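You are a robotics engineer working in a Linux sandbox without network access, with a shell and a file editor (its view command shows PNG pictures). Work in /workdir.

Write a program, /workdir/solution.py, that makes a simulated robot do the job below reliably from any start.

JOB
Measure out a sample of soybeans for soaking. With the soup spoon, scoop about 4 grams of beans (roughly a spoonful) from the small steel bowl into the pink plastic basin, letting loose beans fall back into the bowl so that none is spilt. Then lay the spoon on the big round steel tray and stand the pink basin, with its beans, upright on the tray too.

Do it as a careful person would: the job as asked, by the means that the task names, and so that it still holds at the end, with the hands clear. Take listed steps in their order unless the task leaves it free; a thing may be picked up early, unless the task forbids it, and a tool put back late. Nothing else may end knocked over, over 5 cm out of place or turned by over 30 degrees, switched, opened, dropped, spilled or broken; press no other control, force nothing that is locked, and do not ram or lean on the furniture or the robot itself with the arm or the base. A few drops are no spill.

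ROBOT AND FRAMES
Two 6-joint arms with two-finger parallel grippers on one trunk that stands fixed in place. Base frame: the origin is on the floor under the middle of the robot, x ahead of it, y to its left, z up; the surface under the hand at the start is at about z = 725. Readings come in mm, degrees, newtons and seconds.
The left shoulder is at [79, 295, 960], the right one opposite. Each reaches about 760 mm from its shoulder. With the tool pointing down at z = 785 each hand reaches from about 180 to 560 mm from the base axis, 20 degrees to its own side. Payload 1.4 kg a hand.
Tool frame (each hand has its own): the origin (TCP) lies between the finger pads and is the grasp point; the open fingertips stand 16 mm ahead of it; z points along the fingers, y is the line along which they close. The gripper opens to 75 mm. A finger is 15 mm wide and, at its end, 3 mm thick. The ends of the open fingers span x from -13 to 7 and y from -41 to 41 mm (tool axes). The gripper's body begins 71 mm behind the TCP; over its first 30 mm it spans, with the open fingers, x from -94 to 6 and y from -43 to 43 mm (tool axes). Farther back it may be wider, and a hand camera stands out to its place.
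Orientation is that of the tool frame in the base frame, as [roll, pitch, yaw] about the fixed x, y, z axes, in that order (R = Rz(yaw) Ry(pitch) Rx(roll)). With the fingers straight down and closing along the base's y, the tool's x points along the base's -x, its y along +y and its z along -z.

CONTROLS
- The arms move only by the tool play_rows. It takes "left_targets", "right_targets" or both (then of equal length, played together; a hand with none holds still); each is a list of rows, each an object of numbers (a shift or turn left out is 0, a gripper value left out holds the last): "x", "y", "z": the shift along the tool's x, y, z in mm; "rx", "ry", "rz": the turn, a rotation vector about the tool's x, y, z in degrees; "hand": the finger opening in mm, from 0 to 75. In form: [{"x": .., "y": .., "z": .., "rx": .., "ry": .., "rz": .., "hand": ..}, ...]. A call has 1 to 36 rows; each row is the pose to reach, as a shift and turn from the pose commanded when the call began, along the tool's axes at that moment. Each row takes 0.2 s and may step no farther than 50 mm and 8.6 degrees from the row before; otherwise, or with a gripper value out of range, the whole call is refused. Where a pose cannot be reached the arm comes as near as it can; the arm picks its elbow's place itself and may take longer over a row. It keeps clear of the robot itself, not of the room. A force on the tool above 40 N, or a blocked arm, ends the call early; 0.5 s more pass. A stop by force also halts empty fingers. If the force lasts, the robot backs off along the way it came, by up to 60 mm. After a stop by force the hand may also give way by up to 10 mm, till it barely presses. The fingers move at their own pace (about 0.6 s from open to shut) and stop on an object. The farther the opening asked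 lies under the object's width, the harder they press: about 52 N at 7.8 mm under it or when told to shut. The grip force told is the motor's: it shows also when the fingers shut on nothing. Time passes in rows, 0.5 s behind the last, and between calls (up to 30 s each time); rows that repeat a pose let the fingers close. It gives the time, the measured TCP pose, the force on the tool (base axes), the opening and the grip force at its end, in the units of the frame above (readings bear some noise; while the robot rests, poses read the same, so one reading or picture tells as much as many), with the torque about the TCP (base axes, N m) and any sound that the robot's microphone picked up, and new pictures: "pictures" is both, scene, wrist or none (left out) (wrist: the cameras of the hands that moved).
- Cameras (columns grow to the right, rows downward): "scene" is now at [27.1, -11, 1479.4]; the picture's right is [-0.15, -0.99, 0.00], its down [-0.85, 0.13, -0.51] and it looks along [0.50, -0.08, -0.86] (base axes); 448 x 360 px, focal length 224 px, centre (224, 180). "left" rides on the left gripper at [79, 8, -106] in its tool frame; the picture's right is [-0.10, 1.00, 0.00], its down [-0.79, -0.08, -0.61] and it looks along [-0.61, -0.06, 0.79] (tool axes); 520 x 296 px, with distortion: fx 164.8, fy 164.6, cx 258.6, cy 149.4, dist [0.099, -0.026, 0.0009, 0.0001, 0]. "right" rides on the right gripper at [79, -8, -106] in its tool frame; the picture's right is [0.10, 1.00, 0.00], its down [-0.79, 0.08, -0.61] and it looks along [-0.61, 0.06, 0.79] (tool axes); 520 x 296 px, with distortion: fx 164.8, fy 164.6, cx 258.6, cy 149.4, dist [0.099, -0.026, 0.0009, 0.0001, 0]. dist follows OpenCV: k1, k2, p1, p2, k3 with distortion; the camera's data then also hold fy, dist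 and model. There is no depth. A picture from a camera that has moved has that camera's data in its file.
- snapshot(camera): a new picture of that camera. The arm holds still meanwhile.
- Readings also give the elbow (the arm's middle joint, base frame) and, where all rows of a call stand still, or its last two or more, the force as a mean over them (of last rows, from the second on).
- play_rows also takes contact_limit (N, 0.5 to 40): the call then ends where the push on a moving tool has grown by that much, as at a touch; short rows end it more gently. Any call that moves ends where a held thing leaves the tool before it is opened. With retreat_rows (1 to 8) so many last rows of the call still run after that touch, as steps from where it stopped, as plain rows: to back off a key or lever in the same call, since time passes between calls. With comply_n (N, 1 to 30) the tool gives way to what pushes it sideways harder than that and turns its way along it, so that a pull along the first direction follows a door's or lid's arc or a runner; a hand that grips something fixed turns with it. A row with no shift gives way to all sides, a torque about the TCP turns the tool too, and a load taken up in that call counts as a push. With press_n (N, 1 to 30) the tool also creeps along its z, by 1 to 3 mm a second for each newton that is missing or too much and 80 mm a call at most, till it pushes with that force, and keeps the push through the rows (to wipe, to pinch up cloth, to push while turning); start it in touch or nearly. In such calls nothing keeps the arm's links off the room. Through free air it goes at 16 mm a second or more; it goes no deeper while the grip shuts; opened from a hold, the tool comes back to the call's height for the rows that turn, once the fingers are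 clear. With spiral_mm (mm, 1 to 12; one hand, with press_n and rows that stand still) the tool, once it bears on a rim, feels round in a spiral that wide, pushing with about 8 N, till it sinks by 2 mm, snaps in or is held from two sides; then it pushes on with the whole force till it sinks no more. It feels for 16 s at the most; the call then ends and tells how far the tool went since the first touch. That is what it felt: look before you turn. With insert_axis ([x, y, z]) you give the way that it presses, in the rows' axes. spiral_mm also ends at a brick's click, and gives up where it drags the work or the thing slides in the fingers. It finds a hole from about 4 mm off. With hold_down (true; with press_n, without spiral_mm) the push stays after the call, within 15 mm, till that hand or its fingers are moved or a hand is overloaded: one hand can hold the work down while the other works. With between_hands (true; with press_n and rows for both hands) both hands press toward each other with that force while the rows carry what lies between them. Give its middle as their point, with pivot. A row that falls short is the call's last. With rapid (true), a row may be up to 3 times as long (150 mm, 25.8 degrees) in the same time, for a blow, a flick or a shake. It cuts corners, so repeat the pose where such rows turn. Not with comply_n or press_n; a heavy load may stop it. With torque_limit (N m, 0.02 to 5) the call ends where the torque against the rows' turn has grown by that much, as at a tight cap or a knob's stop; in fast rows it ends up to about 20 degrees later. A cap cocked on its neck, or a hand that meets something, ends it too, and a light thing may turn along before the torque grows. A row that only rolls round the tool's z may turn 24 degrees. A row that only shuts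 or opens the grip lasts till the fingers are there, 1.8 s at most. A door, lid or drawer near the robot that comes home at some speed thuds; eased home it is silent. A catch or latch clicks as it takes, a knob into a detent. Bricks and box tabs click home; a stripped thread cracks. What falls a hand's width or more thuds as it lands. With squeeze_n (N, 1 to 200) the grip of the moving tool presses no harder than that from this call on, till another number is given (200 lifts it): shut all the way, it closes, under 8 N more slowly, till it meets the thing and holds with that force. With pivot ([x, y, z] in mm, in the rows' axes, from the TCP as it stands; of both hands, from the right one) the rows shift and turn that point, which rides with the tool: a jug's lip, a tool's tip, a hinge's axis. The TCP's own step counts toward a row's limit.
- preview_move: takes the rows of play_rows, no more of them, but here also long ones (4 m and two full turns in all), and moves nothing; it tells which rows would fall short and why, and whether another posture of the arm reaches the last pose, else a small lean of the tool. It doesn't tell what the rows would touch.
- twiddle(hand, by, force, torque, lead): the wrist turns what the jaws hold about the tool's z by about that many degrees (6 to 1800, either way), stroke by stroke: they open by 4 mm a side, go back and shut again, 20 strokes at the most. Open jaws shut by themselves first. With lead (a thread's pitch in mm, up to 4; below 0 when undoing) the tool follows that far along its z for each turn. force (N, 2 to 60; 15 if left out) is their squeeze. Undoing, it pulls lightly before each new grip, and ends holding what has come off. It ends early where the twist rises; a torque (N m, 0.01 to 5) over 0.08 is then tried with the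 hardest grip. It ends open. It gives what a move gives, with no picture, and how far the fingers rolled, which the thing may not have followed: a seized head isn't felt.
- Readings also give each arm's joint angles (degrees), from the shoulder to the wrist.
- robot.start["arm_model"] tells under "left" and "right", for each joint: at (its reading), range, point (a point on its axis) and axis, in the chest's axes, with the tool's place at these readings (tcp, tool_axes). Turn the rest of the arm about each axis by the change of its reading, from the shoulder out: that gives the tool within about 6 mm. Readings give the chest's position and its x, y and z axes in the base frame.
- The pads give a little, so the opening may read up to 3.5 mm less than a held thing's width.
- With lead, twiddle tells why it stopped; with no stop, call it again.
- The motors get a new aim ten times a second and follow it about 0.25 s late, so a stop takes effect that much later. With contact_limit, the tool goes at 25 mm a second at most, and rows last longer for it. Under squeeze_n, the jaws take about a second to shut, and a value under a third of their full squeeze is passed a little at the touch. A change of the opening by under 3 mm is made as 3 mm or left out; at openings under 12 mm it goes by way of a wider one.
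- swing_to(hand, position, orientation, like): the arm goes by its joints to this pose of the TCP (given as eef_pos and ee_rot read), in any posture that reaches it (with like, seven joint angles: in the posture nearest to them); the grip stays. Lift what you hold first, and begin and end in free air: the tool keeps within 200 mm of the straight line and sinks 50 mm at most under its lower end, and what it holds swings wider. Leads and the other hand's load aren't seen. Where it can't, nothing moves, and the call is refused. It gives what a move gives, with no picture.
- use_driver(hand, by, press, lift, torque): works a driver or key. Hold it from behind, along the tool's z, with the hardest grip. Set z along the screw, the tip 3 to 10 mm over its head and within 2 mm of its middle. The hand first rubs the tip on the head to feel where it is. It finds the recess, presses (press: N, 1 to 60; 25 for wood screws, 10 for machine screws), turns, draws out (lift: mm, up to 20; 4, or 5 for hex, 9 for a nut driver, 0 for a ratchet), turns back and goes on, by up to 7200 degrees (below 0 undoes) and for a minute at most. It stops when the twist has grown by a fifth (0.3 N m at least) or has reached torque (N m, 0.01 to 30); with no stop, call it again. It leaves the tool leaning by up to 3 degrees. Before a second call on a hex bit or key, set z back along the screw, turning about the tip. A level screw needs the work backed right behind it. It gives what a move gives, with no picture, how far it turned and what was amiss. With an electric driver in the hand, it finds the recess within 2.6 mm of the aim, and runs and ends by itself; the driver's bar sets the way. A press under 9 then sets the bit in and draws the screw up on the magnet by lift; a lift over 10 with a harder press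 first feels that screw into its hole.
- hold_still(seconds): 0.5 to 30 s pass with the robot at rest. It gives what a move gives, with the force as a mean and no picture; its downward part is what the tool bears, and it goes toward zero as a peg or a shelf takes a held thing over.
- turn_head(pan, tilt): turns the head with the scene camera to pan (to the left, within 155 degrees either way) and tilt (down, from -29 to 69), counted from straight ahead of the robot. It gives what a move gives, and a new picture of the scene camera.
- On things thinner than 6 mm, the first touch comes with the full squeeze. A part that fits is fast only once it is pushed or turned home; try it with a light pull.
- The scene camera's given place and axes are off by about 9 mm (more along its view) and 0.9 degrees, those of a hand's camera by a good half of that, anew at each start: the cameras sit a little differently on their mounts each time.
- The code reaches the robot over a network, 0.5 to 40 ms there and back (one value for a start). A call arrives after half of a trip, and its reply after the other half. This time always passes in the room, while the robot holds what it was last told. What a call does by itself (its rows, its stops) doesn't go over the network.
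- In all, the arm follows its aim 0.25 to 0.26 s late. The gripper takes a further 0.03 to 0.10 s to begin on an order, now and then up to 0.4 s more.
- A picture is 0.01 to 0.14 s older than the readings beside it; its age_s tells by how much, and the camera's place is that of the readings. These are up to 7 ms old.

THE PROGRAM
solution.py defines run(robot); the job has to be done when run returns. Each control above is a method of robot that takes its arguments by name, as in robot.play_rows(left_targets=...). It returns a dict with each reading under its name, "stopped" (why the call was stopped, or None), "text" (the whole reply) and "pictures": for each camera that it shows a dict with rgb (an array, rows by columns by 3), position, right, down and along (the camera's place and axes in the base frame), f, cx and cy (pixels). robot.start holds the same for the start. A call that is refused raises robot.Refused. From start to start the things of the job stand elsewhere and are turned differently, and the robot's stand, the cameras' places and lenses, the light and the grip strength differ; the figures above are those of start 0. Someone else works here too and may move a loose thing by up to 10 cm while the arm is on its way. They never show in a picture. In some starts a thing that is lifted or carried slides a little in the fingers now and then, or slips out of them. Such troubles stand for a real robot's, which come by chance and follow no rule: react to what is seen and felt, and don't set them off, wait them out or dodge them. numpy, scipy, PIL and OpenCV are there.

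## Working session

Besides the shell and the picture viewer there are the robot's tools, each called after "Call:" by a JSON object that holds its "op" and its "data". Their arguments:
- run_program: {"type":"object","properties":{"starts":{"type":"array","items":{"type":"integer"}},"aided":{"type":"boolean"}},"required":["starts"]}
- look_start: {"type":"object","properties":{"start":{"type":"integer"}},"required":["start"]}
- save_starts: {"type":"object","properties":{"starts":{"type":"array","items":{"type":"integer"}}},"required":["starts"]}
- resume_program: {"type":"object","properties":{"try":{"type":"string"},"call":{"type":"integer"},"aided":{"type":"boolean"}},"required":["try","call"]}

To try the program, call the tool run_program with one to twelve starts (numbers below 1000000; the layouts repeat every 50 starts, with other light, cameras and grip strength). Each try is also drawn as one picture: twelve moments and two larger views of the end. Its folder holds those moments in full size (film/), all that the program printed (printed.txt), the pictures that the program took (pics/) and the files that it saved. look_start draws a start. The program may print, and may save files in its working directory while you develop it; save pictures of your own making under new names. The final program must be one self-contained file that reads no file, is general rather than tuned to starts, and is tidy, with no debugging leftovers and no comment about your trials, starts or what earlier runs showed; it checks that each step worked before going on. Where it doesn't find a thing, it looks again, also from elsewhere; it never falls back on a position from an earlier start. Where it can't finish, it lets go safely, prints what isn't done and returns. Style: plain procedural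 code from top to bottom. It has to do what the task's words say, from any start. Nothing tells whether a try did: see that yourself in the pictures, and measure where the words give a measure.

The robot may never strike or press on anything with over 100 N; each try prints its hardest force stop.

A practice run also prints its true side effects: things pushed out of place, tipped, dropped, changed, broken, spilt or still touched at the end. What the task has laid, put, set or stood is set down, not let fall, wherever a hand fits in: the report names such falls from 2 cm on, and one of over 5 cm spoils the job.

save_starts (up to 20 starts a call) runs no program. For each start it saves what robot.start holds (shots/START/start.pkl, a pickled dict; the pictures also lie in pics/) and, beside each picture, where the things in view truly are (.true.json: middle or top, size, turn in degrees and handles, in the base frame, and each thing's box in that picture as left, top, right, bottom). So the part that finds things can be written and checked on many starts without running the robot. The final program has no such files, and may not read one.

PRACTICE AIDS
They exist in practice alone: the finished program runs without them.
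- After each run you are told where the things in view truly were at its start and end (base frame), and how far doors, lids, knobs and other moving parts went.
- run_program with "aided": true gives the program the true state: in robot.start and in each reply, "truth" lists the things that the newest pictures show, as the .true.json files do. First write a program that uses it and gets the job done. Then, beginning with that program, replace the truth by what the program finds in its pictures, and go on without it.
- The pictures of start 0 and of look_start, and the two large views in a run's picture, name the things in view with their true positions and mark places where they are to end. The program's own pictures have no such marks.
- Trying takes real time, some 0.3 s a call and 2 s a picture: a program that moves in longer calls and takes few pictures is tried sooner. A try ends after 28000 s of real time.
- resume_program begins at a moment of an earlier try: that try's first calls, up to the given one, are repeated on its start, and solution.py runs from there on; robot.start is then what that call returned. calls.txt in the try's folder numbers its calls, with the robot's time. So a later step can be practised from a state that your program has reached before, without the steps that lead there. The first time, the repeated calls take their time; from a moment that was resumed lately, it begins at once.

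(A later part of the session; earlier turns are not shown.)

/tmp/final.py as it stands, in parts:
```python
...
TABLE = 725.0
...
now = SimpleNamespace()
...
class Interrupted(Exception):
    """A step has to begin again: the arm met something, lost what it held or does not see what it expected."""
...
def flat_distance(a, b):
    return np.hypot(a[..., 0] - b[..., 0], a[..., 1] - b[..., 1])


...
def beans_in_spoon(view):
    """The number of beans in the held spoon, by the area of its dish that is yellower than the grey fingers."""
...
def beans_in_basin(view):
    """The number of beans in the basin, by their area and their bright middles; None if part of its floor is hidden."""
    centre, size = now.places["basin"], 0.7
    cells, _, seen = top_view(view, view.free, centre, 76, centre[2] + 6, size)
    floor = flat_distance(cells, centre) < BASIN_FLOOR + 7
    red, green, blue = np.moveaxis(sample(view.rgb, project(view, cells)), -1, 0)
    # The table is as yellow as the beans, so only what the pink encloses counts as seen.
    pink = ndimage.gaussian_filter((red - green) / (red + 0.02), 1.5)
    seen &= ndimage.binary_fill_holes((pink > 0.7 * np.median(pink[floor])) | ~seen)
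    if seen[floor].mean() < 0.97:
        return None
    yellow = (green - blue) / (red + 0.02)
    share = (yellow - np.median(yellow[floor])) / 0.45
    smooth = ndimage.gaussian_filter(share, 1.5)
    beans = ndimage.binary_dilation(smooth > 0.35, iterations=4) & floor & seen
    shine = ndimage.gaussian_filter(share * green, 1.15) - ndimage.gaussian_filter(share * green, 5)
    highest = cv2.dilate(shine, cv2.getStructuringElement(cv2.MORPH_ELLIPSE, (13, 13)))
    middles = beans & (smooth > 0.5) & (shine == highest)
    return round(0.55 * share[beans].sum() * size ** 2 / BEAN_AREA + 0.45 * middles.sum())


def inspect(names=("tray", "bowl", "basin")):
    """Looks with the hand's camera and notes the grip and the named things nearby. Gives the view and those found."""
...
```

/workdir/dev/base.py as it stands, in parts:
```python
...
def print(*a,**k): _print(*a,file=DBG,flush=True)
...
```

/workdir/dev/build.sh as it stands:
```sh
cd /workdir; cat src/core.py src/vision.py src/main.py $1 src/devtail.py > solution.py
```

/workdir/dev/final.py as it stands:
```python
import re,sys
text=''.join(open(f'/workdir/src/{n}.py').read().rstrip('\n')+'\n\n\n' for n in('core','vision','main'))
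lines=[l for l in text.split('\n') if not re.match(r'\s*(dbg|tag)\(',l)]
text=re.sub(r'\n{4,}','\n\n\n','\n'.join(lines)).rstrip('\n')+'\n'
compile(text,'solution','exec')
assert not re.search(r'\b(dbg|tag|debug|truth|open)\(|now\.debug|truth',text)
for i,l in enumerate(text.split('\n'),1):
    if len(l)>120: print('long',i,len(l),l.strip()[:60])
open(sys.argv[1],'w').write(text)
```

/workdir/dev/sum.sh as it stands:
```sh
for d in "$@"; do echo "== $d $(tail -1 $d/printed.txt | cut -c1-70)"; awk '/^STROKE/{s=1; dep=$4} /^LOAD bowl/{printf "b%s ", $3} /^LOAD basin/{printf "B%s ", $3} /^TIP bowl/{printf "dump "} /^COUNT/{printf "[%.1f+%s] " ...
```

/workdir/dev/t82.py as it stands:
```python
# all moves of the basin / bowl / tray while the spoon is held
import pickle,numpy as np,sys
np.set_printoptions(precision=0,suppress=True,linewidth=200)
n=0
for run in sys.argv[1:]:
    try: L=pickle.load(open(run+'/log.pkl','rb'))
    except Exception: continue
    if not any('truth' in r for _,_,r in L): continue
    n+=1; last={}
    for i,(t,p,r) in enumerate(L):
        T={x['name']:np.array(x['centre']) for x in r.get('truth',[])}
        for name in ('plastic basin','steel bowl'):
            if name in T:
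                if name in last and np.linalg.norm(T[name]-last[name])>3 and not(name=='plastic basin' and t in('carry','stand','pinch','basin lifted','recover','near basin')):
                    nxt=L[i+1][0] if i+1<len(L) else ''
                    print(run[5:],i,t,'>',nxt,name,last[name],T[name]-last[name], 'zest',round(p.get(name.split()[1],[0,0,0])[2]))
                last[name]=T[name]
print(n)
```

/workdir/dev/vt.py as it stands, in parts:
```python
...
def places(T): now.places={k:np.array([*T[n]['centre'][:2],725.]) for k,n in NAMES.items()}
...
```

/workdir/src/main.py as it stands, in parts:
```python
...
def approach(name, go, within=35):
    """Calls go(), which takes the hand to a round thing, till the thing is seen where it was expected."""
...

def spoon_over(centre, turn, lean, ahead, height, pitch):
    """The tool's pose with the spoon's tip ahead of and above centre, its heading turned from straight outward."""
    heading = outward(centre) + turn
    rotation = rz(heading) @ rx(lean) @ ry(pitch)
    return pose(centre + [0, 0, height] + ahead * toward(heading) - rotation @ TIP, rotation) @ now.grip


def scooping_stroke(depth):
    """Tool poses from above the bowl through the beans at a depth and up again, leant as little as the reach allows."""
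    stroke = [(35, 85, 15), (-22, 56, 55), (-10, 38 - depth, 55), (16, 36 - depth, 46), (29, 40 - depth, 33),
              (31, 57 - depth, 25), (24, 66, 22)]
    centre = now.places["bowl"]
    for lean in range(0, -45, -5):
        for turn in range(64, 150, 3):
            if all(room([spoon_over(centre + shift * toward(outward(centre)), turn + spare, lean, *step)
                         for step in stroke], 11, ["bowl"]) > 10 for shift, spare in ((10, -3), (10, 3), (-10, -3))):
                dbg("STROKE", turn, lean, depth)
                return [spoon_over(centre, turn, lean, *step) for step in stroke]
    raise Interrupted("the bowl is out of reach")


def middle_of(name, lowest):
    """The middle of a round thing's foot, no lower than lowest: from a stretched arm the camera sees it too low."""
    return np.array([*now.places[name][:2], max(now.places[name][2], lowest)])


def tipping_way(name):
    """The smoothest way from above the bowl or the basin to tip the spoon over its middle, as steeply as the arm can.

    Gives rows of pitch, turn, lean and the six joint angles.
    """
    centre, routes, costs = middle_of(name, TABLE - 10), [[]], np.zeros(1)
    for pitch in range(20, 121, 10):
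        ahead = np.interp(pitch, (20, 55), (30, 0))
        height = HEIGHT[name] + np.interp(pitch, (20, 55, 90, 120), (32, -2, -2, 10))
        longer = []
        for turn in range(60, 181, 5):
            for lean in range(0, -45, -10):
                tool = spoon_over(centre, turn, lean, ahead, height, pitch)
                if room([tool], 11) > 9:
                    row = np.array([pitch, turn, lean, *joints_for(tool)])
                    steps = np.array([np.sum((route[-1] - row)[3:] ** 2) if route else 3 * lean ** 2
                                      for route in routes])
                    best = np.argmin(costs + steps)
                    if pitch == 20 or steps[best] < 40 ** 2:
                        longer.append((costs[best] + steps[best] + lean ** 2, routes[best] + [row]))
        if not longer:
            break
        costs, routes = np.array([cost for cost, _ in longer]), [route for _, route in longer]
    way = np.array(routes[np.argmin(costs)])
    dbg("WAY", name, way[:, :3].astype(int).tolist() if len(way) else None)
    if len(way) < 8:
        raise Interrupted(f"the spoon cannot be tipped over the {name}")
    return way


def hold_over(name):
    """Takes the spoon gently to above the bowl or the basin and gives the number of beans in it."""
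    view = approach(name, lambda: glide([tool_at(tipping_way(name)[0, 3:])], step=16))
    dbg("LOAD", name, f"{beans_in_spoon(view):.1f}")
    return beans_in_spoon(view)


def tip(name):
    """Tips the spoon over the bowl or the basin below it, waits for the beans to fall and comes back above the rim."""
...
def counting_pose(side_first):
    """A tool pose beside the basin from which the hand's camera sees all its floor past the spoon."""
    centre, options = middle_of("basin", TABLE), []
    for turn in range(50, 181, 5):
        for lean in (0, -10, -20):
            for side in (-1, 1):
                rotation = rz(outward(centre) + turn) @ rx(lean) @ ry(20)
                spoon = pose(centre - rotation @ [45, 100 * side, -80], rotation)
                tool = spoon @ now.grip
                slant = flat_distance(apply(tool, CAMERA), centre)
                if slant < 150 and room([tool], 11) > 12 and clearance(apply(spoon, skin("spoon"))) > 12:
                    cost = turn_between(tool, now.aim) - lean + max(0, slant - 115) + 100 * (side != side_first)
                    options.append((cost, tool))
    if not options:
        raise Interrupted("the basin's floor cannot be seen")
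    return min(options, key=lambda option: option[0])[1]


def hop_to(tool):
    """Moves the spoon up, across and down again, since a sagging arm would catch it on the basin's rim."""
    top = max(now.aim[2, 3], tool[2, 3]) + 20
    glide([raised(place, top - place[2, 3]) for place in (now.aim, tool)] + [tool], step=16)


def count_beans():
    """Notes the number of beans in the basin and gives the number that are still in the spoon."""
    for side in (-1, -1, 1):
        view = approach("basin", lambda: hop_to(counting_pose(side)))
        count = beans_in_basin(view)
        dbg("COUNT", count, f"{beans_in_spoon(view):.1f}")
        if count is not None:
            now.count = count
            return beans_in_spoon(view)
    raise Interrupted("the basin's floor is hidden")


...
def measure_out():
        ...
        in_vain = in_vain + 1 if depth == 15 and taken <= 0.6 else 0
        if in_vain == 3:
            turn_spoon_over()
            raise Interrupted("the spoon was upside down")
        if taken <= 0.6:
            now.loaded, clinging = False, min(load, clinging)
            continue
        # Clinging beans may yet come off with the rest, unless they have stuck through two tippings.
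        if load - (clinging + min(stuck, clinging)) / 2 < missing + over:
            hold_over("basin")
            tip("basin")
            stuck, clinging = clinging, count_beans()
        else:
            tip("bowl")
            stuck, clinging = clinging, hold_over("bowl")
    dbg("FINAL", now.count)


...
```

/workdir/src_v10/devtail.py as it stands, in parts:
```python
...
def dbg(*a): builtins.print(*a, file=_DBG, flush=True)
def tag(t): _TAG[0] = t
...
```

```bash
cd /workdir; python3 - <<'E'
s=open('src/main.py').read()
def rep(old,new):
    global s
    assert s.count(old)==1, old
    s=s.replace(old,new)
rep('''        if load - (clinging + min(stuck, clinging)) / 2 < missing + over:
            hold_over("basin")
            tip("basin")
            stuck, clinging = clinging, count_beans()
        else:
            tip("bowl")
''','''        most = missing + over + (clinging + min(stuck, clinging)) / 2
        if load < most and hold_over("basin") < most:
            tip("basin")
            stuck, clinging = clinging, count_beans()
        else:
            hold_over("bowl")
            tip("bowl")
''')
rep('''    stroke = [(35, 85, 15), (-22, 56, 55), (-10, 38 - depth, 55), (16, 36 - depth, 46), (29, 40 - depth, 33),
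              (31, 57 - depth, 25), (24, 66, 22)]
    centre = now.places["bowl"]
''','''    centre = now.places["bowl"]
    above = 85 + middle_of("bowl", TABLE - 10)[2] - centre[2]
    stroke = [(35, above, 15), (-22, 56, 55), (-10, 38 - depth, 55), (16, 36 - depth, 46), (29, 40 - depth, 33),
              (31, 57 - depth, 25), (24, 66, 22)]
''')
m=s[s.index('def middle_of'):s.index('def tipping_way')]
rep(m,'')
rep('def spoon_over(centre',m+'def spoon_over(centre')
rep('''    for side in (-1, -1, 1):
        view = approach("basin", lambda: hop_to(counting_pose(side)))
        count = beans_in_basin(view)
        dbg("COUNT", count, f"{beans_in_spoon(view):.1f}")
''','''    for side in (-1, -1, -1, 1, 1):
        hop_to(counting_pose(side))
        tag("at basin")
        view, found = inspect(["basin"])
        if not found:
            raise Interrupted("the basin is not seen")
        count = beans_in_basin(view)
        dbg("COUNT", count, f"{beans_in_spoon(view):.1f}")
''')
open('src/main.py','w').write(s)
s=open('src/vision.py').read()
rep('''    if seen[floor].mean() < 0.97:
''','''    if seen[floor].mean() < 0.97 or flat_distance(view.position, centre) > 160:
''')
open('src/vision.py','w').write(s)
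E
cat > dev/t86.py <<'E'
import pickle,numpy as np,sys,re
v={'COUNT':[],'RECOUNT':[]}
for run in sys.argv[1:]:
    try: L=pickle.load(open(run+'/log.pkl','rb')); txt=open(run+'/dbg.txt').read().split('\n')
    except Exception: continue
    for l in txt:
        m=re.match(r'\[(\d+)\]',l)
        if m: i=int(m.group(1))
        if l.startswith(('COUNT','RECOUNT')) and 'None' not in l and i+1<len(L):
            d=np.array(L[i][2]['pictures']['left']['position'])-L[i+1][1]['basin']; v[l.split()[0]].append((np.hypot(*d[:2]),d[2]))
for k,x in v.items(): x=np.array(x); print(k,len(x),np.percentile(x[:,0],[5,50,90,95,99,100]).round(),np.percentile(x[:,1],[0,5,50,95]).round())
E
python3 dev/t86.py runs/04[0-6]_* runs/059_* runs/06[0345]_*; sh dev/build.sh; python3 dev/final.py /tmp/final.py
```

```text
COUNT 401 [ 87.  96. 103. 108. 117. 128.] [190. 221. 236. 257.]
RECOUNT 99 [ 48.  65. 119. 133. 139. 147.] [197. 201. 250. 279.]
```

```bash
cd /workdir; sed -i 's/or flat_distance(view.position, centre) > 160:/or flat_distance(view.position, centre) > 150:/' src/vision.py; sed -i 's/if slant < 150 and room/if slant < 140 and room/' src/main.py; sh dev/build.sh; python3 dev/final.py /tmp/final.py; mkdir -p src_v11; cp src/*.py src_v11
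```

```text
(no output)
```

Call:
{"op": "run_program", "data": {"starts": [529,4029,4229,4209,4215,4246,4204,4219,4226,4235,4239,4241], "aided": true}}

```text
start 529: the program ran to its end; ended at 297 s after 165 calls; force stops 0; side effects: none; picture: runs/066_start529/film.png
truly, at the start (base frame, mm): soup spoon middle [315.0, 158.0, 731.0], turned 72.0 degrees; steel bowl middle [520.0, 0.0, 755.0], turned 90.0 degrees; plastic basin middle [672.0, 177.0, 751.0], turned -100.0 degrees; round tray middle [460.0, -228.0, 735.0], turned 90.0 degrees
truly, at the end (base frame, mm): soup spoon middle [478.0, -168.0, 735.0], turned 103.0 degrees; steel bowl middle [520.0, 0.0, 755.0], turned 90.0 degrees; plastic basin middle [392.0, -259.0, 755.0], turned -136.0 degrees; round tray middle [458.0, -224.0, 735.0], turned 89.0 degrees; tea cup middle [502.0, -669.0, 781.0], turned 90.0 degrees
Done: the basin holds about 3.8 g and stands on the tray with the spoon.

start 4029: the program ran to its end; ended at 357 s after 181 calls; force stops 0; side effects: none; picture: runs/066_start4029/film.png
truly, at the start (base frame, mm): soup spoon middle [315.0, 158.0, 731.0], turned 72.0 degrees; steel bowl middle [520.0, 0.0, 755.0], turned 90.0 degrees; plastic basin middle [672.0, 177.0, 751.0], turned -100.0 degrees; round tray middle [460.0, -228.0, 735.0], turned 90.0 degrees
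truly, at the end (base frame, mm): soup spoon middle [486.0, -161.0, 735.0], turned 111.0 degrees; steel bowl middle [520.0, 0.0, 755.0], turned 90.0 degrees; plastic basin middle [397.0, -251.0, 755.0], turned -139.0 degrees; round tray middle [459.0, -227.0, 735.0], turned 90.0 degrees; tea cup middle [501.0, -669.0, 781.0], turned 90.0 degrees
Done: the basin holds about 3.8 g and stands on the tray with the spoon.

start 4229: the program ran to its end; ended at 230 s after 127 calls; force stops 0; side effects: none; picture: runs/066_start4229/film.png
truly, at the start (base frame, mm): soup spoon middle [315.0, 158.0, 731.0], turned 72.0 degrees; steel bowl middle [520.0, 0.0, 755.0], turned 90.0 degrees; plastic basin middle [672.0, 177.0, 751.0], turned -100.0 degrees; round tray middle [460.0, -228.0, 735.0], turned 90.0 degrees
truly, at the end (base frame, mm): soup spoon middle [488.0, -162.0, 735.0], turned 111.0 degrees; steel bowl middle [520.0, 0.0, 755.0], turned 90.0 degrees; plastic basin middle [403.0, -261.0, 755.0], turned -136.0 degrees; round tray middle [459.0, -227.0, 735.0], turned 90.0 degrees; tea cup middle [502.0, -669.0, 781.0], turned 90.0 degrees
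Done: the basin holds about 3.8 g and stands on the tray with the spoon.

start 4209: the program ran to its end; ended at 141 s after 80 calls; force stops 0; side effects: none; picture: runs/066_start4209/film.png
truly, at the start (base frame, mm): soup spoon middle [339.0, 129.0, 731.0], turned -10.0 degrees; steel bowl middle [494.0, 45.0, 755.0], turned -18.0 degrees; plastic basin middle [674.0, 188.0, 751.0], turned 156.0 degrees; round tray middle [460.0, -228.0, 735.0], turned 90.0 degrees
truly, at the end (base frame, mm): soup spoon middle [508.0, -178.0, 735.0], turned 107.0 degrees; steel bowl middle [494.0, 45.0, 755.0], turned -18.0 degrees; plastic basin middle [388.0, -248.0, 755.0], turned 117.0 degrees; round tray middle [460.0, -228.0, 735.0], turned 90.0 degrees; tea cup middle [501.0, -669.0, 781.0], turned 90.0 degrees
Done: the basin holds about 3.8 g and stands on the tray with the spoon.

start 4215: the program ran to its end; ended at 359 s after 176 calls; force stops 0; side effects: none; picture: runs/066_start4215/film.png
truly, at the start (base frame, mm): soup spoon middle [350.0, 280.0, 731.0], turned 125.0 degrees; steel bowl middle [520.0, 50.0, 755.0], turned 90.0 degrees; plastic basin middle [693.0, 205.0, 751.0], turned 59.0 degrees; round tray middle [460.0, -178.0, 735.0], turned 90.0 degrees
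truly, at the end (base frame, mm): soup spoon middle [503.0, -150.0, 735.0], turned 104.0 degrees; steel bowl middle [520.0, 50.0, 755.0], turned 90.0 degrees; plastic basin middle [409.0, -233.0, 755.0], turned 15.0 degrees; round tray middle [460.0, -177.0, 735.0], turned 90.0 degrees; tea cup middle [502.0, -619.0, 781.0], turned 90.0 degrees; tea cup middle [508.0, -695.0, 781.0], turned 90.0 degrees
Done: the basin holds about 3.8 g and stands on the tray with the spoon.

start 4246: the program ran to its end; ended at 199 s after 117 calls; force stops 0; side effects: none; picture: runs/066_start4246/film.png
truly, at the start (base frame, mm): soup spoon middle [347.0, 213.0, 731.0], turned 101.0 degrees; steel bowl middle [428.0, 36.0, 755.0], turned 170.0 degrees; plastic basin middle [673.0, 155.0, 751.0], turned -97.0 degrees; round tray middle [460.0, -228.0, 735.0], turned 90.0 degrees
truly, at the end (base frame, mm): soup spoon middle [519.0, -198.0, 735.0], turned 98.0 degrees; steel bowl middle [428.0, 36.0, 755.0], turned 170.0 degrees; plastic basin middle [413.0, -268.0, 755.0], turned -136.0 degrees; round tray middle [460.0, -228.0, 735.0], turned 90.0 degrees; tea cup middle [501.0, -669.0, 781.0], turned 90.0 degrees
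Done: the basin holds about 3.8 g and stands on the tray with the spoon.

start 4204: the program ran to its end; ended at 258 s after 136 calls; force stops 0; side effects: none; picture: runs/066_start4204/film.png
truly, at the start (base frame, mm): soup spoon middle [352.0, 330.0, 731.0], turned -117.0 degrees; steel bowl middle [420.0, 100.0, 755.0], turned 90.0 degrees; plastic basin middle [529.0, 253.0, 751.0], turned -99.0 degrees; round tray middle [360.0, -128.0, 735.0], turned 90.0 degrees
truly, at the end (base frame, mm): soup spoon middle [400.0, -106.0, 735.0], turned 99.0 degrees; steel bowl middle [420.0, 100.0, 755.0], turned 90.0 degrees; plastic basin middle [355.0, -211.0, 755.0], turned -147.0 degrees; round tray middle [360.0, -129.0, 735.0], turned 90.0 degrees; tea cup middle [401.0, -569.0, 781.0], turned 90.0 degrees; tea cup middle [408.0, -645.0, 781.0], turned 90.0 degrees; tea cup middle [472.0, -648.0, 781.0], turned 90.0 degrees; tea tray middle [515.0, -500.0, 742.0], turned 87.0 degrees; teapot lid middle [568.0, -616.0, 888.0], turned -120.0 degrees; teapot middle [569.0, -613.0, 818.0], turned -120.0 degrees
Done: the basin holds about 3.8 g and stands on the tray with the spoon.

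start 4219: the program ran to its end; ended at 267 s after 133 calls; force stops 0; side effects: none; picture: runs/066_start4219/film.png
truly, at the start (base frame, mm): soup spoon middle [390.0, 191.0, 731.0], turned 151.0 degrees; steel bowl middle [569.0, 84.0, 755.0], turned -108.0 degrees; plastic basin middle [618.0, 283.0, 751.0], turned 125.0 degrees; round tray middle [460.0, -178.0, 735.0], turned 90.0 degrees
truly, at the end (base frame, mm): soup spoon middle [493.0, -156.0, 735.0], turned 105.0 degrees; steel bowl middle [569.0, 84.0, 755.0], turned -108.0 degrees; plastic basin middle [419.0, -245.0, 755.0], turned 76.0 degrees; round tray middle [460.0, -177.0, 735.0], turned 90.0 degrees; tea cup middle [502.0, -619.0, 781.0], turned 90.0 degrees; tea cup middle [508.0, -695.0, 781.0], turned 90.0 degrees
Done: the basin holds about 3.8 g and stands on the tray with the spoon.

start 4226: the program ran to its end; ended at 221 s after 114 calls; force stops 0; side effects: none; picture: runs/066_start4226/film.png
truly, at the start (base frame, mm): soup spoon middle [362.0, 348.0, 731.0], turned -39.0 degrees; steel bowl middle [408.0, 130.0, 755.0], turned -17.0 degrees; plastic basin middle [583.0, 210.0, 751.0], turned -1.0 degrees; round tray middle [460.0, -178.0, 735.0], turned 90.0 degrees
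truly, at the end (base frame, mm): soup spoon middle [497.0, -147.0, 735.0], turned 103.0 degrees; steel bowl middle [408.0, 130.0, 755.0], turned -17.0 degrees; plastic basin middle [421.0, -240.0, 755.0], turned -38.0 degrees; round tray middle [460.0, -178.0, 735.0], turned 90.0 degrees; tea cup middle [501.0, -619.0, 781.0], turned 90.0 degrees; tea cup middle [508.0, -695.0, 781.0], turned 90.0 degrees
Done: the basin holds about 3.8 g and stands on the tray with the spoon.

start 4235: the program ran to its end; ended at 200 s after 111 calls; force stops 0; side effects: none; picture: runs/066_start4235/film.png
truly, at the start (base frame, mm): soup spoon middle [361.0, 135.0, 731.0], turned 69.0 degrees; steel bowl middle [520.0, 50.0, 755.0], turned 90.0 degrees; plastic basin middle [662.0, 280.0, 751.0], turned 130.0 degrees; round tray middle [460.0, -178.0, 735.0], turned 90.0 degrees
truly, at the end (base frame, mm): soup spoon middle [493.0, -121.0, 735.0], turned 105.0 degrees; steel bowl middle [520.0, 50.0, 755.0], turned 90.0 degrees; plastic basin middle [421.0, -216.0, 755.0], turned 85.0 degrees; round tray middle [459.0, -177.0, 735.0], turned 90.0 degrees; tea cup middle [501.0, -619.0, 781.0], turned 90.0 degrees; tea cup middle [508.0, -695.0, 781.0], turned 90.0 degrees
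Done: the basin holds about 3.8 g and stands on the tray with the spoon.

start 4239: the program ran to its end; ended at 264 s after 140 calls; force stops 0; side effects: none; picture: runs/066_start4239/film.png
truly, at the start (base frame, mm): soup spoon middle [226.0, 93.0, 731.0], turned 37.0 degrees; steel bowl middle [504.0, 99.0, 755.0], turned -113.0 degrees; plastic basin middle [461.0, 315.0, 751.0], turned -83.0 degrees; round tray middle [360.0, -178.0, 735.0], turned 90.0 degrees
truly, at the end (base frame, mm): soup spoon middle [398.0, -146.0, 735.0], turned 98.0 degrees; steel bowl middle [504.0, 99.0, 755.0], turned -113.0 degrees; plastic basin middle [333.0, -249.0, 755.0], turned -146.0 degrees; round tray middle [360.0, -178.0, 735.0], turned 90.0 degrees; tea cup middle [402.0, -619.0, 781.0], turned 90.0 degrees; tea cup middle [408.0, -695.0, 781.0], turned 90.0 degrees; tea tray middle [515.0, -550.0, 742.0], turned 87.0 degrees; tea cup middle [473.0, -698.0, 781.0], turned 90.0 degrees; teapot lid middle [568.0, -666.0, 888.0], turned -120.0 degrees; teapot middle [570.0, -663.0, 818.0], turned -120.0 degrees
Done: the basin holds about 3.8 g and stands on the tray with the spoon.

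start 4241: the program ran to its end; ended at 294 s after 157 calls; force stops 0; side effects: none; picture: runs/066_start4241/film.png
truly, at the start (base frame, mm): soup spoon middle [267.0, 366.0, 731.0], turned 44.0 degrees; steel bowl middle [420.0, 50.0, 755.0], turned 90.0 degrees; plastic basin middle [529.0, 267.0, 751.0], turned 10.0 degrees; round tray middle [360.0, -178.0, 735.0], turned 90.0 degrees
truly, at the end (base frame, mm): soup spoon middle [394.0, -136.0, 735.0], turned 100.0 degrees; steel bowl middle [420.0, 50.0, 755.0], turned 90.0 degrees; plastic basin middle [333.0, -230.0, 755.0], turned -35.0 degrees; round tray middle [360.0, -178.0, 735.0], turned 90.0 degrees; tea cup middle [401.0, -619.0, 781.0], turned 90.0 degrees; tea cup middle [408.0, -695.0, 781.0], turned 90.0 degrees; tea tray middle [515.0, -550.0, 742.0], turned 87.0 degrees; tea cup middle [472.0, -698.0, 781.0], turned 90.0 degrees; teapot lid middle [568.0, -666.0, 888.0], turned -120.0 degrees; teapot middle [569.0, -663.0, 818.0], turned -120.0 degrees
Done: the basin holds about 4.3 g and stands on the tray with the spoon.
```

```bash
cd /workdir && ls && ls dev | head -150 | tr '\n' ' ' && python3 dev/t82.py runs/066_* ; sh dev/sum.sh runs/066_*
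```

```text
dev
pics
runs
shots
solution.py
src
src_v1
src_v10
src_v11
src_v2
src_v3
src_v4
src_v5
src_v6
src_v7
src_v8
src_v9
start0
a1.py a10.py a11.py a12.py a13.py a14.py a2.py a3.py a4.py a5.py a6.py a6b.py a7.py a8.py a9.py base.py build.sh c1.py c2.py c3.py c4.py c5.py c6.py cal.pkl cam.py cnt.py counts.pkl crops.pkl dish.pkl dish.py dish2.py drop.py dry.py dry2.py dry3.py dsum.sh exp.py exp2.py f1.py f2.py f3.py f4.py f5.py f6.py fin.py fin2.py final.py fingermodel.pkl fingers.pkl fit.py flip.py inject.py kin.py m0.png m041.png m1.png m2.png m3.png m4.png mont.py pol.py pol2.py rounds.pkl solution_v10_clean.py solution_v4_clean.py solution_v9_clean.py strip.py sum.sh t1.py t10.py t11.py t12.py t13.py t14.py t15.py t16.py t17.py t18.py t19.py t2.py t20.py t21.py t22.py t23.py t24.py t25.py t3.py t30.py t31.py t32.py t33.py t34.py t35.py t36.py t4.py t40.py t41.py t42.py t43.py t44.py t45.py t46.py t47.py t48.py t49.py t5.py t50.py t6.py t60.py t61.py t62.py t63.py t64.py t65.py t66.py t7.py t70.py t71.py t72.py t73.py t8.py t80.py t81.py t82.py t83.py t84.py t85.py t86.py t9.py tab.py tags.py u1.py v.png v1.py v10.py v2.py v3.py v4.py v5.py v6.py v7.py v8.py v9.py vt.py x1.py 066_start4029 68 tip > tip plastic basin [672. 177. 751.] [-14.  -2.   0.] zest 701
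12
== runs/066_start4029 Done: the basin holds about 3.8 g and stands on the tray with the spoo
g g relay g [0.0+0.0] [0.0+0.0] |0| b3.8 B3.3 [4.0+0.0] |-0| b5.9 b5.8 dump b0.0 |-3| b1.0 B0.9 [5.0+0.0] |-0| b5.0 b5.0 dump b0.0 |-3| b0.9 B0.7 [6.0+0.0] |-1| b1.1 B1.0 [7.0+0.0] FINAL 7.0 p p re=8.0 
== runs/066_start4204 Done: the basin holds about 3.8 g and stands on the tray with the spoo
g relay g [0.0+0.0] |0| b3.9 B3.2 [3.0+0.0] |-0| b1.1 B0.9 [4.0+0.0] |2| b0.0 |5| b3.9 B3.2 [7.0+0.0] FINAL 7.0 p p re=7.0 
== runs/066_start4209 Done: the basin holds about 3.8 g and stands on the tray with the spoo
g [0.0+0.0] |0| b8.1 B8.2 [7.0+1.1] FINAL 7.0 p p re=8.0 
== runs/066_start4215 Done: the basin holds about 3.8 g and stands on the tray with the spoo
g relay g [0.0+0.0] [0.0+0.0] |0| b2.5 B2.6 [2.0+0.0] |1| b0.0 |4| b1.3 B1.1 [3.0+0.0] |6| b6.2 b6.3 dump b1.0 |3| b2.5 B2.0 [4.0+0.9] |5| b6.4 b6.4 dump b1.0 |3| b4.3 B3.6 [7.0+1.0] FINAL 7.0 p p <a pose is out of reach> re=7.0 
== runs/066_start4219 Done: the basin holds about 3.8 g and stands on the tray with the spoo
g [0.0+0.0] |0| b6.9 B5.7 [6.0+0.0] |-3| b3.2 b3.2 dump b0.0 |-5| b0.0 |-4| b3.5 b3.7 dump b0.0 |-6| b0.0 |-4| b1.2 B0.9 [7.0+0.0] FINAL 7.0 p p re=7.0 
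== runs/066_start4226 Done: the basin holds about 3.8 g and stands on the tray with the spoo
g [0.0+0.0] |0| b1.1 B1.0 [1.0+0.0] |2| b0.0 |5| b1.3 B1.2 [2.0+0.0] |8| b4.0 B4.4 [7.0+0.0] FINAL 7.0 p p re=7.0 
== runs/066_start4229 Done: the basin holds about 3.8 g and stands on the tray with the spoo
g relay g [0.0+0.0] |0| b5.6 B4.9 [5.0+0.0] |-2| b3.7 b3.8 dump b0.0 |-3| b2.4 B2.5 [7.0+0.0] FINAL 7.0 p p re=7.0 
== runs/066_start4235 Done: the basin holds about 3.8 g and stands on the tray with the spoo
g relay g [0.0+0.0] [0.0+0.0] |0| b7.5 B6.9 [7.0+0.0] FINAL 7.0 p p re=7.0 
== runs/066_start4239 Done: the basin holds about 3.8 g and stands on the tray with the spoo
g relay g [0.0+0.0] |0| b5.2 B4.6 [0.0+3.9] |-2| b5.1 B4.1 [5.0+0.0] |1| b1.4 B1.0 [6.0+0.0] |2| b1.1 B0.7 [7.0+0.0] FINAL 7.0 p p re=7.0 
== runs/066_start4241 Done: the basin holds about 4.3 g and stands on the tray with the spoo
g relay g <stopped in row 5 (left hand): the held thing left the tool; > g [0.0+0.0] |0| b3.5 B3.6 [3.0+0.0] |-0| b1.2 B1.2 [4.0+0.0] |2| b2.5 B2.5 [6.0+0.0] |3| b2.4 B2.4 [8.0+0.0] FINAL 8.0 p p re=9.0 
== runs/066_start4246 Done: the basin holds about 3.8 g and stands on the tray with the spoo
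g g relay g [0.0+0.1] |0| b6.2 B6.5 [6.0+0.0] |-3| b1.2 B1.1 [7.0+0.1] FINAL 7.0 p p re=7.0 
== runs/066_start529 Done: the basin holds about 3.8 g and stands on the tray with the spoo
g relay g <stopped in row 4 (left hand): the held thing left the tool; > g [0.0+0.0] |0| b13.6 b14.3 dump b1.6 |-4| b6.8 B6.2 [5.0+1.2] |-6| b3.5 B3.2 [6.0+1.2] |-6| b3.0 B2.5 [7.0+1.3] FINAL 7.0 p p re=8.0 
```

```bash
cd /workdir && python3 dev/final.py /tmp/final.py && wc /tmp/final.py && sed -n 1,400p /tmp/final.py
```

```text
 1451  8528 65138 /tmp/final.py
"""Spoons about 4 g of soybeans from the bowl into the basin, then puts the spoon and the basin on the tray.

The left arm does the work. The head's camera finds the things, the hand's camera places them exactly and counts
the beans, and whatever is taken up or set down is lowered till the arm feels the ground.
"""
from functools import lru_cache
from itertools import product
from types import SimpleNamespace

import cv2
import numpy as np
from scipy import ndimage
from scipy.spatial.transform import Rotation

# Lengths are in mm and angles in degrees. A pose is a 4 x 4 matrix.
TABLE = 725.0
TRAY_FLOOR = TABLE + 4

# The round things: the rim's height and the radii of its clear edges, the outer one first.
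HEIGHT = {"bowl": 60.0, "basin": 51.0, "tray": 19.0}
RADII = {"bowl": (68.0, 60.0), "basin": (77.0,), "tray": (171.0,)}
BASIN_FLOOR, BASIN_SLOPE = 49.0, 22.0

# The spoon's frame lies under its middle, x toward the dish and z up.
TIP = np.array([67.5, 0.0, 13.0])
DISH = np.array([41.5, 0.0, 0.0])

# A bean's mass in grams and the area that it covers.
BEAN_MASS, BEAN_AREA = 0.54, 56.0
BEANS_WANTED = 4 / BEAN_MASS

# The left arm: its shoulder, its joints' ranges less a margin and their lag by friction, and in the tool's frame
# its wrist, its camera and the end of its shut fingers.
SHOULDER = np.array([60.0, 300.0, 960.0])
LOWEST = np.array([-145, -85, 28, -86, 10, -116.0])
HIGHEST = np.array([170, 115, 172, 86, 170, 116.0])
LAG = np.array([0.2, 0.65, 0.5, 0.3, 0.25, 0.25])
WRIST = np.array([-44.0, 0.0, -166.5])
CAMERA = np.array([79.0, 8.0, -106.0])
FINGERTIP = np.array([-2.0, 0.0, 16.0])

# What is known about the robot and the things; begin() sets it up.
now = SimpleNamespace()


class Failed(Exception):
    """The job cannot go on."""


class Interrupted(Exception):
    """A step has to begin again: the arm met something, lost what it held or does not see what it expected."""


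# ---------------------------------------------------------------- geometry

def rx(angle):
    c, s = np.cos(np.radians(angle)), np.sin(np.radians(angle))
    return np.array([[1, 0, 0], [0, c, -s], [0, s, c]])


def ry(angle):
    c, s = np.cos(np.radians(angle)), np.sin(np.radians(angle))
    return np.array([[c, 0, s], [0, 1, 0], [-s, 0, c]])


def rz(angle):
    c, s = np.cos(np.radians(angle)), np.sin(np.radians(angle))
    return np.array([[c, -s, 0], [s, c, 0], [0, 0, 1]])


def pose(position, rotation):
    result = np.eye(4)
    result[:3, :3], result[:3, 3] = rotation, position
    return result


def upright(position, heading, z=TABLE):
    return pose([position[0], position[1], z], rz(heading))


def shifted(place, shift):
    return pose(place[:3, 3] + shift, place[:3, :3])


def raised(place, height):
    return shifted(place, [0, 0, height])


def along_fingers(tool, distance):
    return tool @ pose([0, 0, distance], np.eye(3))


def apply(place, points):
    return np.asarray(points) @ place[:3, :3].T + place[:3, 3]


def toward(heading):
    return rz(heading)[:, 0]


def bearing(vector):
    return np.degrees(np.arctan2(vector[1], vector[0]))


def outward(point):
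    """The heading from the left shoulder to a point."""
    return bearing(point - SHOULDER)


def flat_distance(a, b):
    return np.hypot(a[..., 0] - b[..., 0], a[..., 1] - b[..., 1])


def turn_between(a, b):
    return np.degrees(np.arccos(np.clip((np.sum(a[:3, :3] * b[:3, :3]) - 1) / 2, -1, 1)))


def downward(heading, tilt=0.0, lean=0.0):
    """Fingers down with the camera's side toward heading, tilted that way and leant sideways."""
    return rz(heading) @ rx(lean) @ ry(-tilt) @ np.diag([1.0, -1.0, -1.0])


def between(a, b, step, turn):
    """Poses along the straight way from a to b, without a."""
    vector = Rotation.from_matrix(a[:3, :3].T @ b[:3, :3]).as_rotvec()
    count = int(np.ceil(max(np.linalg.norm(b[:3, 3] - a[:3, 3]) / step, turn_between(a, b) / turn, 1)))
    return [pose(a[:3, 3] + (b[:3, 3] - a[:3, 3]) * part,
                 a[:3, :3] @ Rotation.from_rotvec(vector * part).as_matrix())
            for part in np.arange(1, count + 1) / count]


def ring(radius, z, count=24, stretch=1.0, phase=0.0):
    """Points of a level circle, or of an ellipse stretched along x."""
    angles = np.arange(count) * 2 * np.pi / count + phase
    return np.c_[stretch * radius * np.cos(angles), radius * np.sin(angles), np.full(count, z)]


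def dish_ring(grow=0.0, count=24, phase=0.0):
    """The rim of the spoon's dish, in the spoon's frame."""
    return ring(19.8 + grow, 13, count, (26 + grow) / (19.8 + grow), phase) + DISH


def hinge_of(grip):
    """The point of the held thing that lies between the fingers."""
    return np.array([grip[0, 3], 0, 12]) if now.held == "spoon" else grip[:3, 3]


def swung(grip, pitch, roll=0):
    """The grip after the held thing has swung between the fingers; with a positive pitch the spoon's dish sinks."""
    hinge, turn = hinge_of(grip), ry(-pitch) @ rx(roll)
    return pose(hinge - turn @ hinge, turn) @ grip


def skin(name):
    """Points on the outside of a thing, in its own frame."""
    if name == "spoon":
        return np.concatenate([dish_ring(0, 8), [DISH, (0, 0, 10), (-35, 0, 10), (-67.5, 0, 10)]])
    return np.concatenate([ring(RADII[name][0], HEIGHT[name]), ring(RADII[name][0] - 25, 0)])


# ---------------------------------------------------------------- the left arm

def tool_at(joints):
    swing, shoulder, elbow, wrist, side, roll = joints
    point = ([20, 0, 0] + 264 * ry(shoulder)[:, 2] + 252.2 * ry(shoulder + elbow - 13.77)[:, 2]
             + 74 * ry(shoulder + elbow + wrist)[:, 2])
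    rotation = rz(-swing) @ ry(shoulder + elbow + wrist) @ rx(90 - side) @ rz(-roll)
    return pose(SHOULDER + rz(-swing) @ point - rotation @ WRIST, rotation)


def joints_for(tool):
    """The joint angles that put the tool there, or None."""
    centre = apply(tool, WRIST) - SHOULDER
    swing = -bearing(centre)
    axes, centre = rz(swing) @ tool[:3, :3], rz(swing) @ centre
    pitch = np.degrees(np.arctan2(axes[0, 2], axes[2, 2])) % 360
    out, _, up = centre - [20, 0, 0] - 74 * ry(pitch)[:, 2]
    cosine = (out ** 2 + up ** 2 - 264 ** 2 - 252.2 ** 2) / (2 * 264 * 252.2)
    if abs(cosine) > 1:
        return None
    shoulder = bearing([up, out]) - bearing([264 + 252.2 * cosine, 252.2 * np.sqrt(1 - cosine ** 2)])
    elbow = np.degrees(np.arccos(cosine)) + 13.77
    joints = np.array([swing, shoulder, elbow, pitch - shoulder - elbow,
                       np.degrees(np.arccos(np.clip(-axes[1, 2], -1, 1))), bearing(ry(pitch)[:, 0] @ axes)])
    return joints if (joints > LOWEST).all() and (joints < HIGHEST).all() else None


def reachable(tools):
    """Whether the arm can take these poses with its wrist clear of the table."""
    return all(apply(tool, WRIST)[2] > TABLE + 110 and joints_for(tool) is not None for tool in tools)


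@lru_cache(maxsize=None)
def hand_points(opening):
    """Points on the skin of the fingers, the gripper, the wrist and the camera, in the tool's frame."""
    points = []
    for z, back, thick in ((16, -10, 3), (0, -26, 8), (-18, -48, 15), (-35, -72, 24), (-52, -96, 32), (-85, -96, 32)):
        for x in np.linspace(back, 6, 2 + int(-back / 25)):
            points += [(x, side * (opening / 2 + out), z) for side in (-1, 1) for out in (0, thick)]
    for angle in range(0, 360, 45):
        points += [[-44, 0, z] + 45 * toward(angle) for z in (-120, -170, -215)]
        points += [[90, 8, -120] + 22 * turn @ toward(angle) for turn in (np.eye(3), rx(90))]
    return np.array(points + [(20, 8, -120), (50, 8, -120)], float)


def clearance(points, ignore=()):
    """How near the points come to the round things, the table and the robot's base plate."""
    points = np.reshape(points, (-1, 3))
    gaps = [np.maximum(points[:, 0] - 166, points[:, 2] - 850)]
    if "table" not in ignore:
        gaps.append(points[:, 2] - TABLE)
    for name, centre in now.places.items():
        if name not in ignore and name != now.held:
            out = flat_distance(points, centre) - RADII[name][0]
            out = np.abs(out + 10) - 10 if name == "tray" else out
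            up = points[:, 2] - TABLE - HEIGHT[name]
            gaps.append(np.where((out > 0) & (up > 0), np.hypot(out, up), np.maximum(out, up)))
    return np.min(gaps)


def room(tools, opening, ignore=()):
    """The hand's least clearance at these poses; very negative where one is out of reach."""
    if not reachable(tools):
        return -1000.0
    return clearance([apply(tool, hand_points(opening)) for tool in tools], ignore)


# ---------------------------------------------------------------- moving

def read_tool():
    reading = now.reading
    return pose(reading["left_eef_pos"], Rotation.from_euler("xyz", reading["left_ee_rot"], degrees=True).as_matrix())


def read_joints():
    return np.delete(now.reading["left_joint angles"], 2)


def read_opening():
    return round(now.reading["left_grip_width"])


def swing_arm(hand, tool):
    now.reading = now.robot.swing_to(
        hand=hand, position=tool[:3, 3].tolist(), like=list(now.reading[f"{hand}_joint angles"]),
        orientation=Rotation.from_matrix(tool[:3, :3]).as_euler("xyz", degrees=True).tolist())


def play(commands, opening=None):
    """Sends poses as rows, which count from the arm's last command.

    After a stop that command is the pose where the arm stands. After a row that falls short it is given afresh.
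    """
    for first in range(0, len(commands), 36):
        rows = []
        for command in commands[first:first + 36]:
            change = np.linalg.inv(now.command) @ command
            numbers = [*change[:3, 3], *Rotation.from_matrix(change[:3, :3]).as_rotvec(degrees=True)]
            rows.append(dict(zip(("x", "y", "z", "rx", "ry", "rz"), map(float, numbers))))
            if opening is not None:
                rows[-1]["hand"] = float(opening)
        now.reading = now.robot.play_rows(left_targets=rows)
        now.command = command
        if now.reading["stopped"]:
            now.command = now.aim = read_tool()
            raise Interrupted(now.reading["stopped"])
        if "out of reach" in now.reading["text"]:
            now.command = now.aim = tool_at(np.clip(read_joints(), LOWEST + 1, HIGHEST - 1))
            swing_arm("left", now.command)
            return


def follow(way, opening=None):
    """Runs through a list of joint angles, leading each joint by its lag."""
    commands, last, lead = [], read_joints(), np.zeros(6)
    for joints in way:
        lead = np.where(np.abs(joints - last) > 0.05, np.sign(joints - last) * LAG, lead)
        commands += between(commands[-1] if commands else now.command, tool_at(joints + lead), 48, 8.4)
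        last = joints
    goal = now.aim = tool_at(way[-1])
    play(commands, opening)
    if np.linalg.norm(now.aim[:3, 3] - goal[:3, 3]) > 20 or turn_between(now.aim, goal) > 10:
        raise Interrupted("the arm falls short of a pose")


def joint_way(stops, step=38.0, turn=7.0):
    """Evenly spaced joint angles through a list of postures, without the first."""
    way = []
    for start, goal in zip(stops, stops[1:]):
        tools = [tool_at(joints) for joints in np.linspace(start, goal, 9)]
        count = 8 * max(max(np.linalg.norm(a[:3, 3] - b[:3, 3]) / step, turn_between(a, b) / turn)
                        for a, b in zip(tools, tools[1:]))
        way += list(np.linspace(start, goal, int(count) + 2)[1:])
    return way


def glide(tools, step=20.0, turn=4.0):
    """Moves the tool in straight lines through the given poses."""
    way = [joints_for(tool) for a, b in zip([now.aim] + tools, tools) for tool in between(a, b, step, turn)]
    if way[-1] is None:
        raise Interrupted("a pose is out of reach")
    follow([joints for joints in way if joints is not None])


def move_by(shift, step=20.0):
    """Moves the tool straight by a shift, as far as the arm reaches."""
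    tools = [shifted(now.aim, part) for part in np.linspace(np.zeros(3), shift, 6)[1:]]
    tools = [tool for tool in tools if reachable([tool])]
    if tools:
        glide(tools[-1:], step)


def rise(height):
    move_by([0, 0, height])


def travel(goal, opening=None):
    """Moves the tool to a pose through free air, in an arc as high as the things on the way ask for."""
    start, end = read_joints(), joints_for(goal)
    if end is None:
        raise Interrupted("a pose is out of reach")
    points = hand_points(max(read_opening(), opening or 0))
    if now.held:
        points = np.concatenate([points, apply(np.linalg.inv(now.grip), skin(now.held))])
    ends = [apply(tool_at(joints), points) for joints in (start, end)]
    spare = [clearance(skin_at_end) - 4 for skin_at_end in ends]
    options = []
    for lift in (0, 5, 10, 16, 24, 34):
        up = np.array([0, -lift, 0, 0, 0, 0])
        way = joint_way([start, start + up, end + up, end] if lift else [start, end])
        worst = 0
        for joints in way:
            here = apply(tool_at(joints), points)
            away = [np.linalg.norm(here - skin_at_end, axis=1).mean() for skin_at_end in ends]
            worst = min(worst, clearance(here) - min(35, *(gap + 0.2 * far for gap, far in zip(spare, away))))
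        options.append((worst, way))
        if worst == 0:
            break
    follow(max(options, key=lambda option: option[0])[1], opening)


def touch_down(tool):
    """Lowers the tool to a pose, and on till it or what it holds bears lightly on the ground."""
    glide([raised(tool, 20)], step=10)
    trailing = np.clip(read_tool()[2, 3] - now.aim[2, 3], 0, 4)
    for depth in range(-6, 44, 7):
        glide([raised(tool, -depth)], step=4)
        held_up = read_tool()[2, 3] - now.aim[2, 3] - trailing
        if held_up > 11:
            rise(held_up - 6)
        if held_up > 4:
            return
    raise Interrupted("the hand finds no ground")


def ease_off():
    """Takes the push off the ground, so that the fingertips can slide over it."""
    play([raised(now.command, read_tool()[2, 3] - now.command[2, 3])])


def set_fingers(opening):
    play([now.command] * 3, opening)
    return now.reading["left_grip_width"]


def let_go(opening):
    now.held, now.loaded = None, False
    set_fingers(opening)


# ---------------------------------------------------------------- seeing

def rim_outline(name):
    """The edges of a round thing's rim, as pairs of points close together."""
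    return np.concatenate([np.stack([ring(radius, HEIGHT[name], 72, phase=phase) for phase in (0, 0.01)], 1)
                           for radius in RADII[name]])


def spoon_outline(tail=-66.0):
    """The edges of the spoon from its tip to tail, as pairs of points close together."""
    handle = [[(x, y, 12), (x + 0.3, y, 12)] for x in np.arange(13, tail, -4.0) for y in (-5.5, 5.5)]
    dish = np.stack([dish_ring(0, 44, phase) for phase in (0, 0.01)], 1)
    return np.concatenate([dish[dish[:, 0, 0] > 16.5], np.reshape(handle, (-1, 2, 3))])


def finger_outline(opening):
    """The outer and inner edges of the fingers as the hand's camera sees them, as pairs of points close together."""
    edges = np.array([[(6, 3, 12), (6, 7.4, -12.5)], [(6, 7.4, -12.5), (5.5, 18, -37)],
                      [(-12, 0, 9), (-40.4, 0, -36)]])
    parts = np.linspace(0.1, 0.9, 10)[:, None, None] + [[0], [0.01]]
    pairs = np.concatenate([start + parts * (end - start) for start, end in edges]) + [0, opening / 2, 0]
    return np.concatenate([pairs, pairs * [1, -1, 1]])


def project(view, points):
    """Pixel columns and rows of points; far outside the picture where the camera cannot see them."""
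    local = (np.asarray(points) - view.position) @ view.axes
    flat = local[..., :2] / np.maximum(local[..., 2:], 1e-6)
    square = np.sum(flat ** 2, -1, keepdims=True)
    pixels = flat * (1 + view.bend[0] * square + view.bend[1] * square ** 2) * view.focal + view.middle
```

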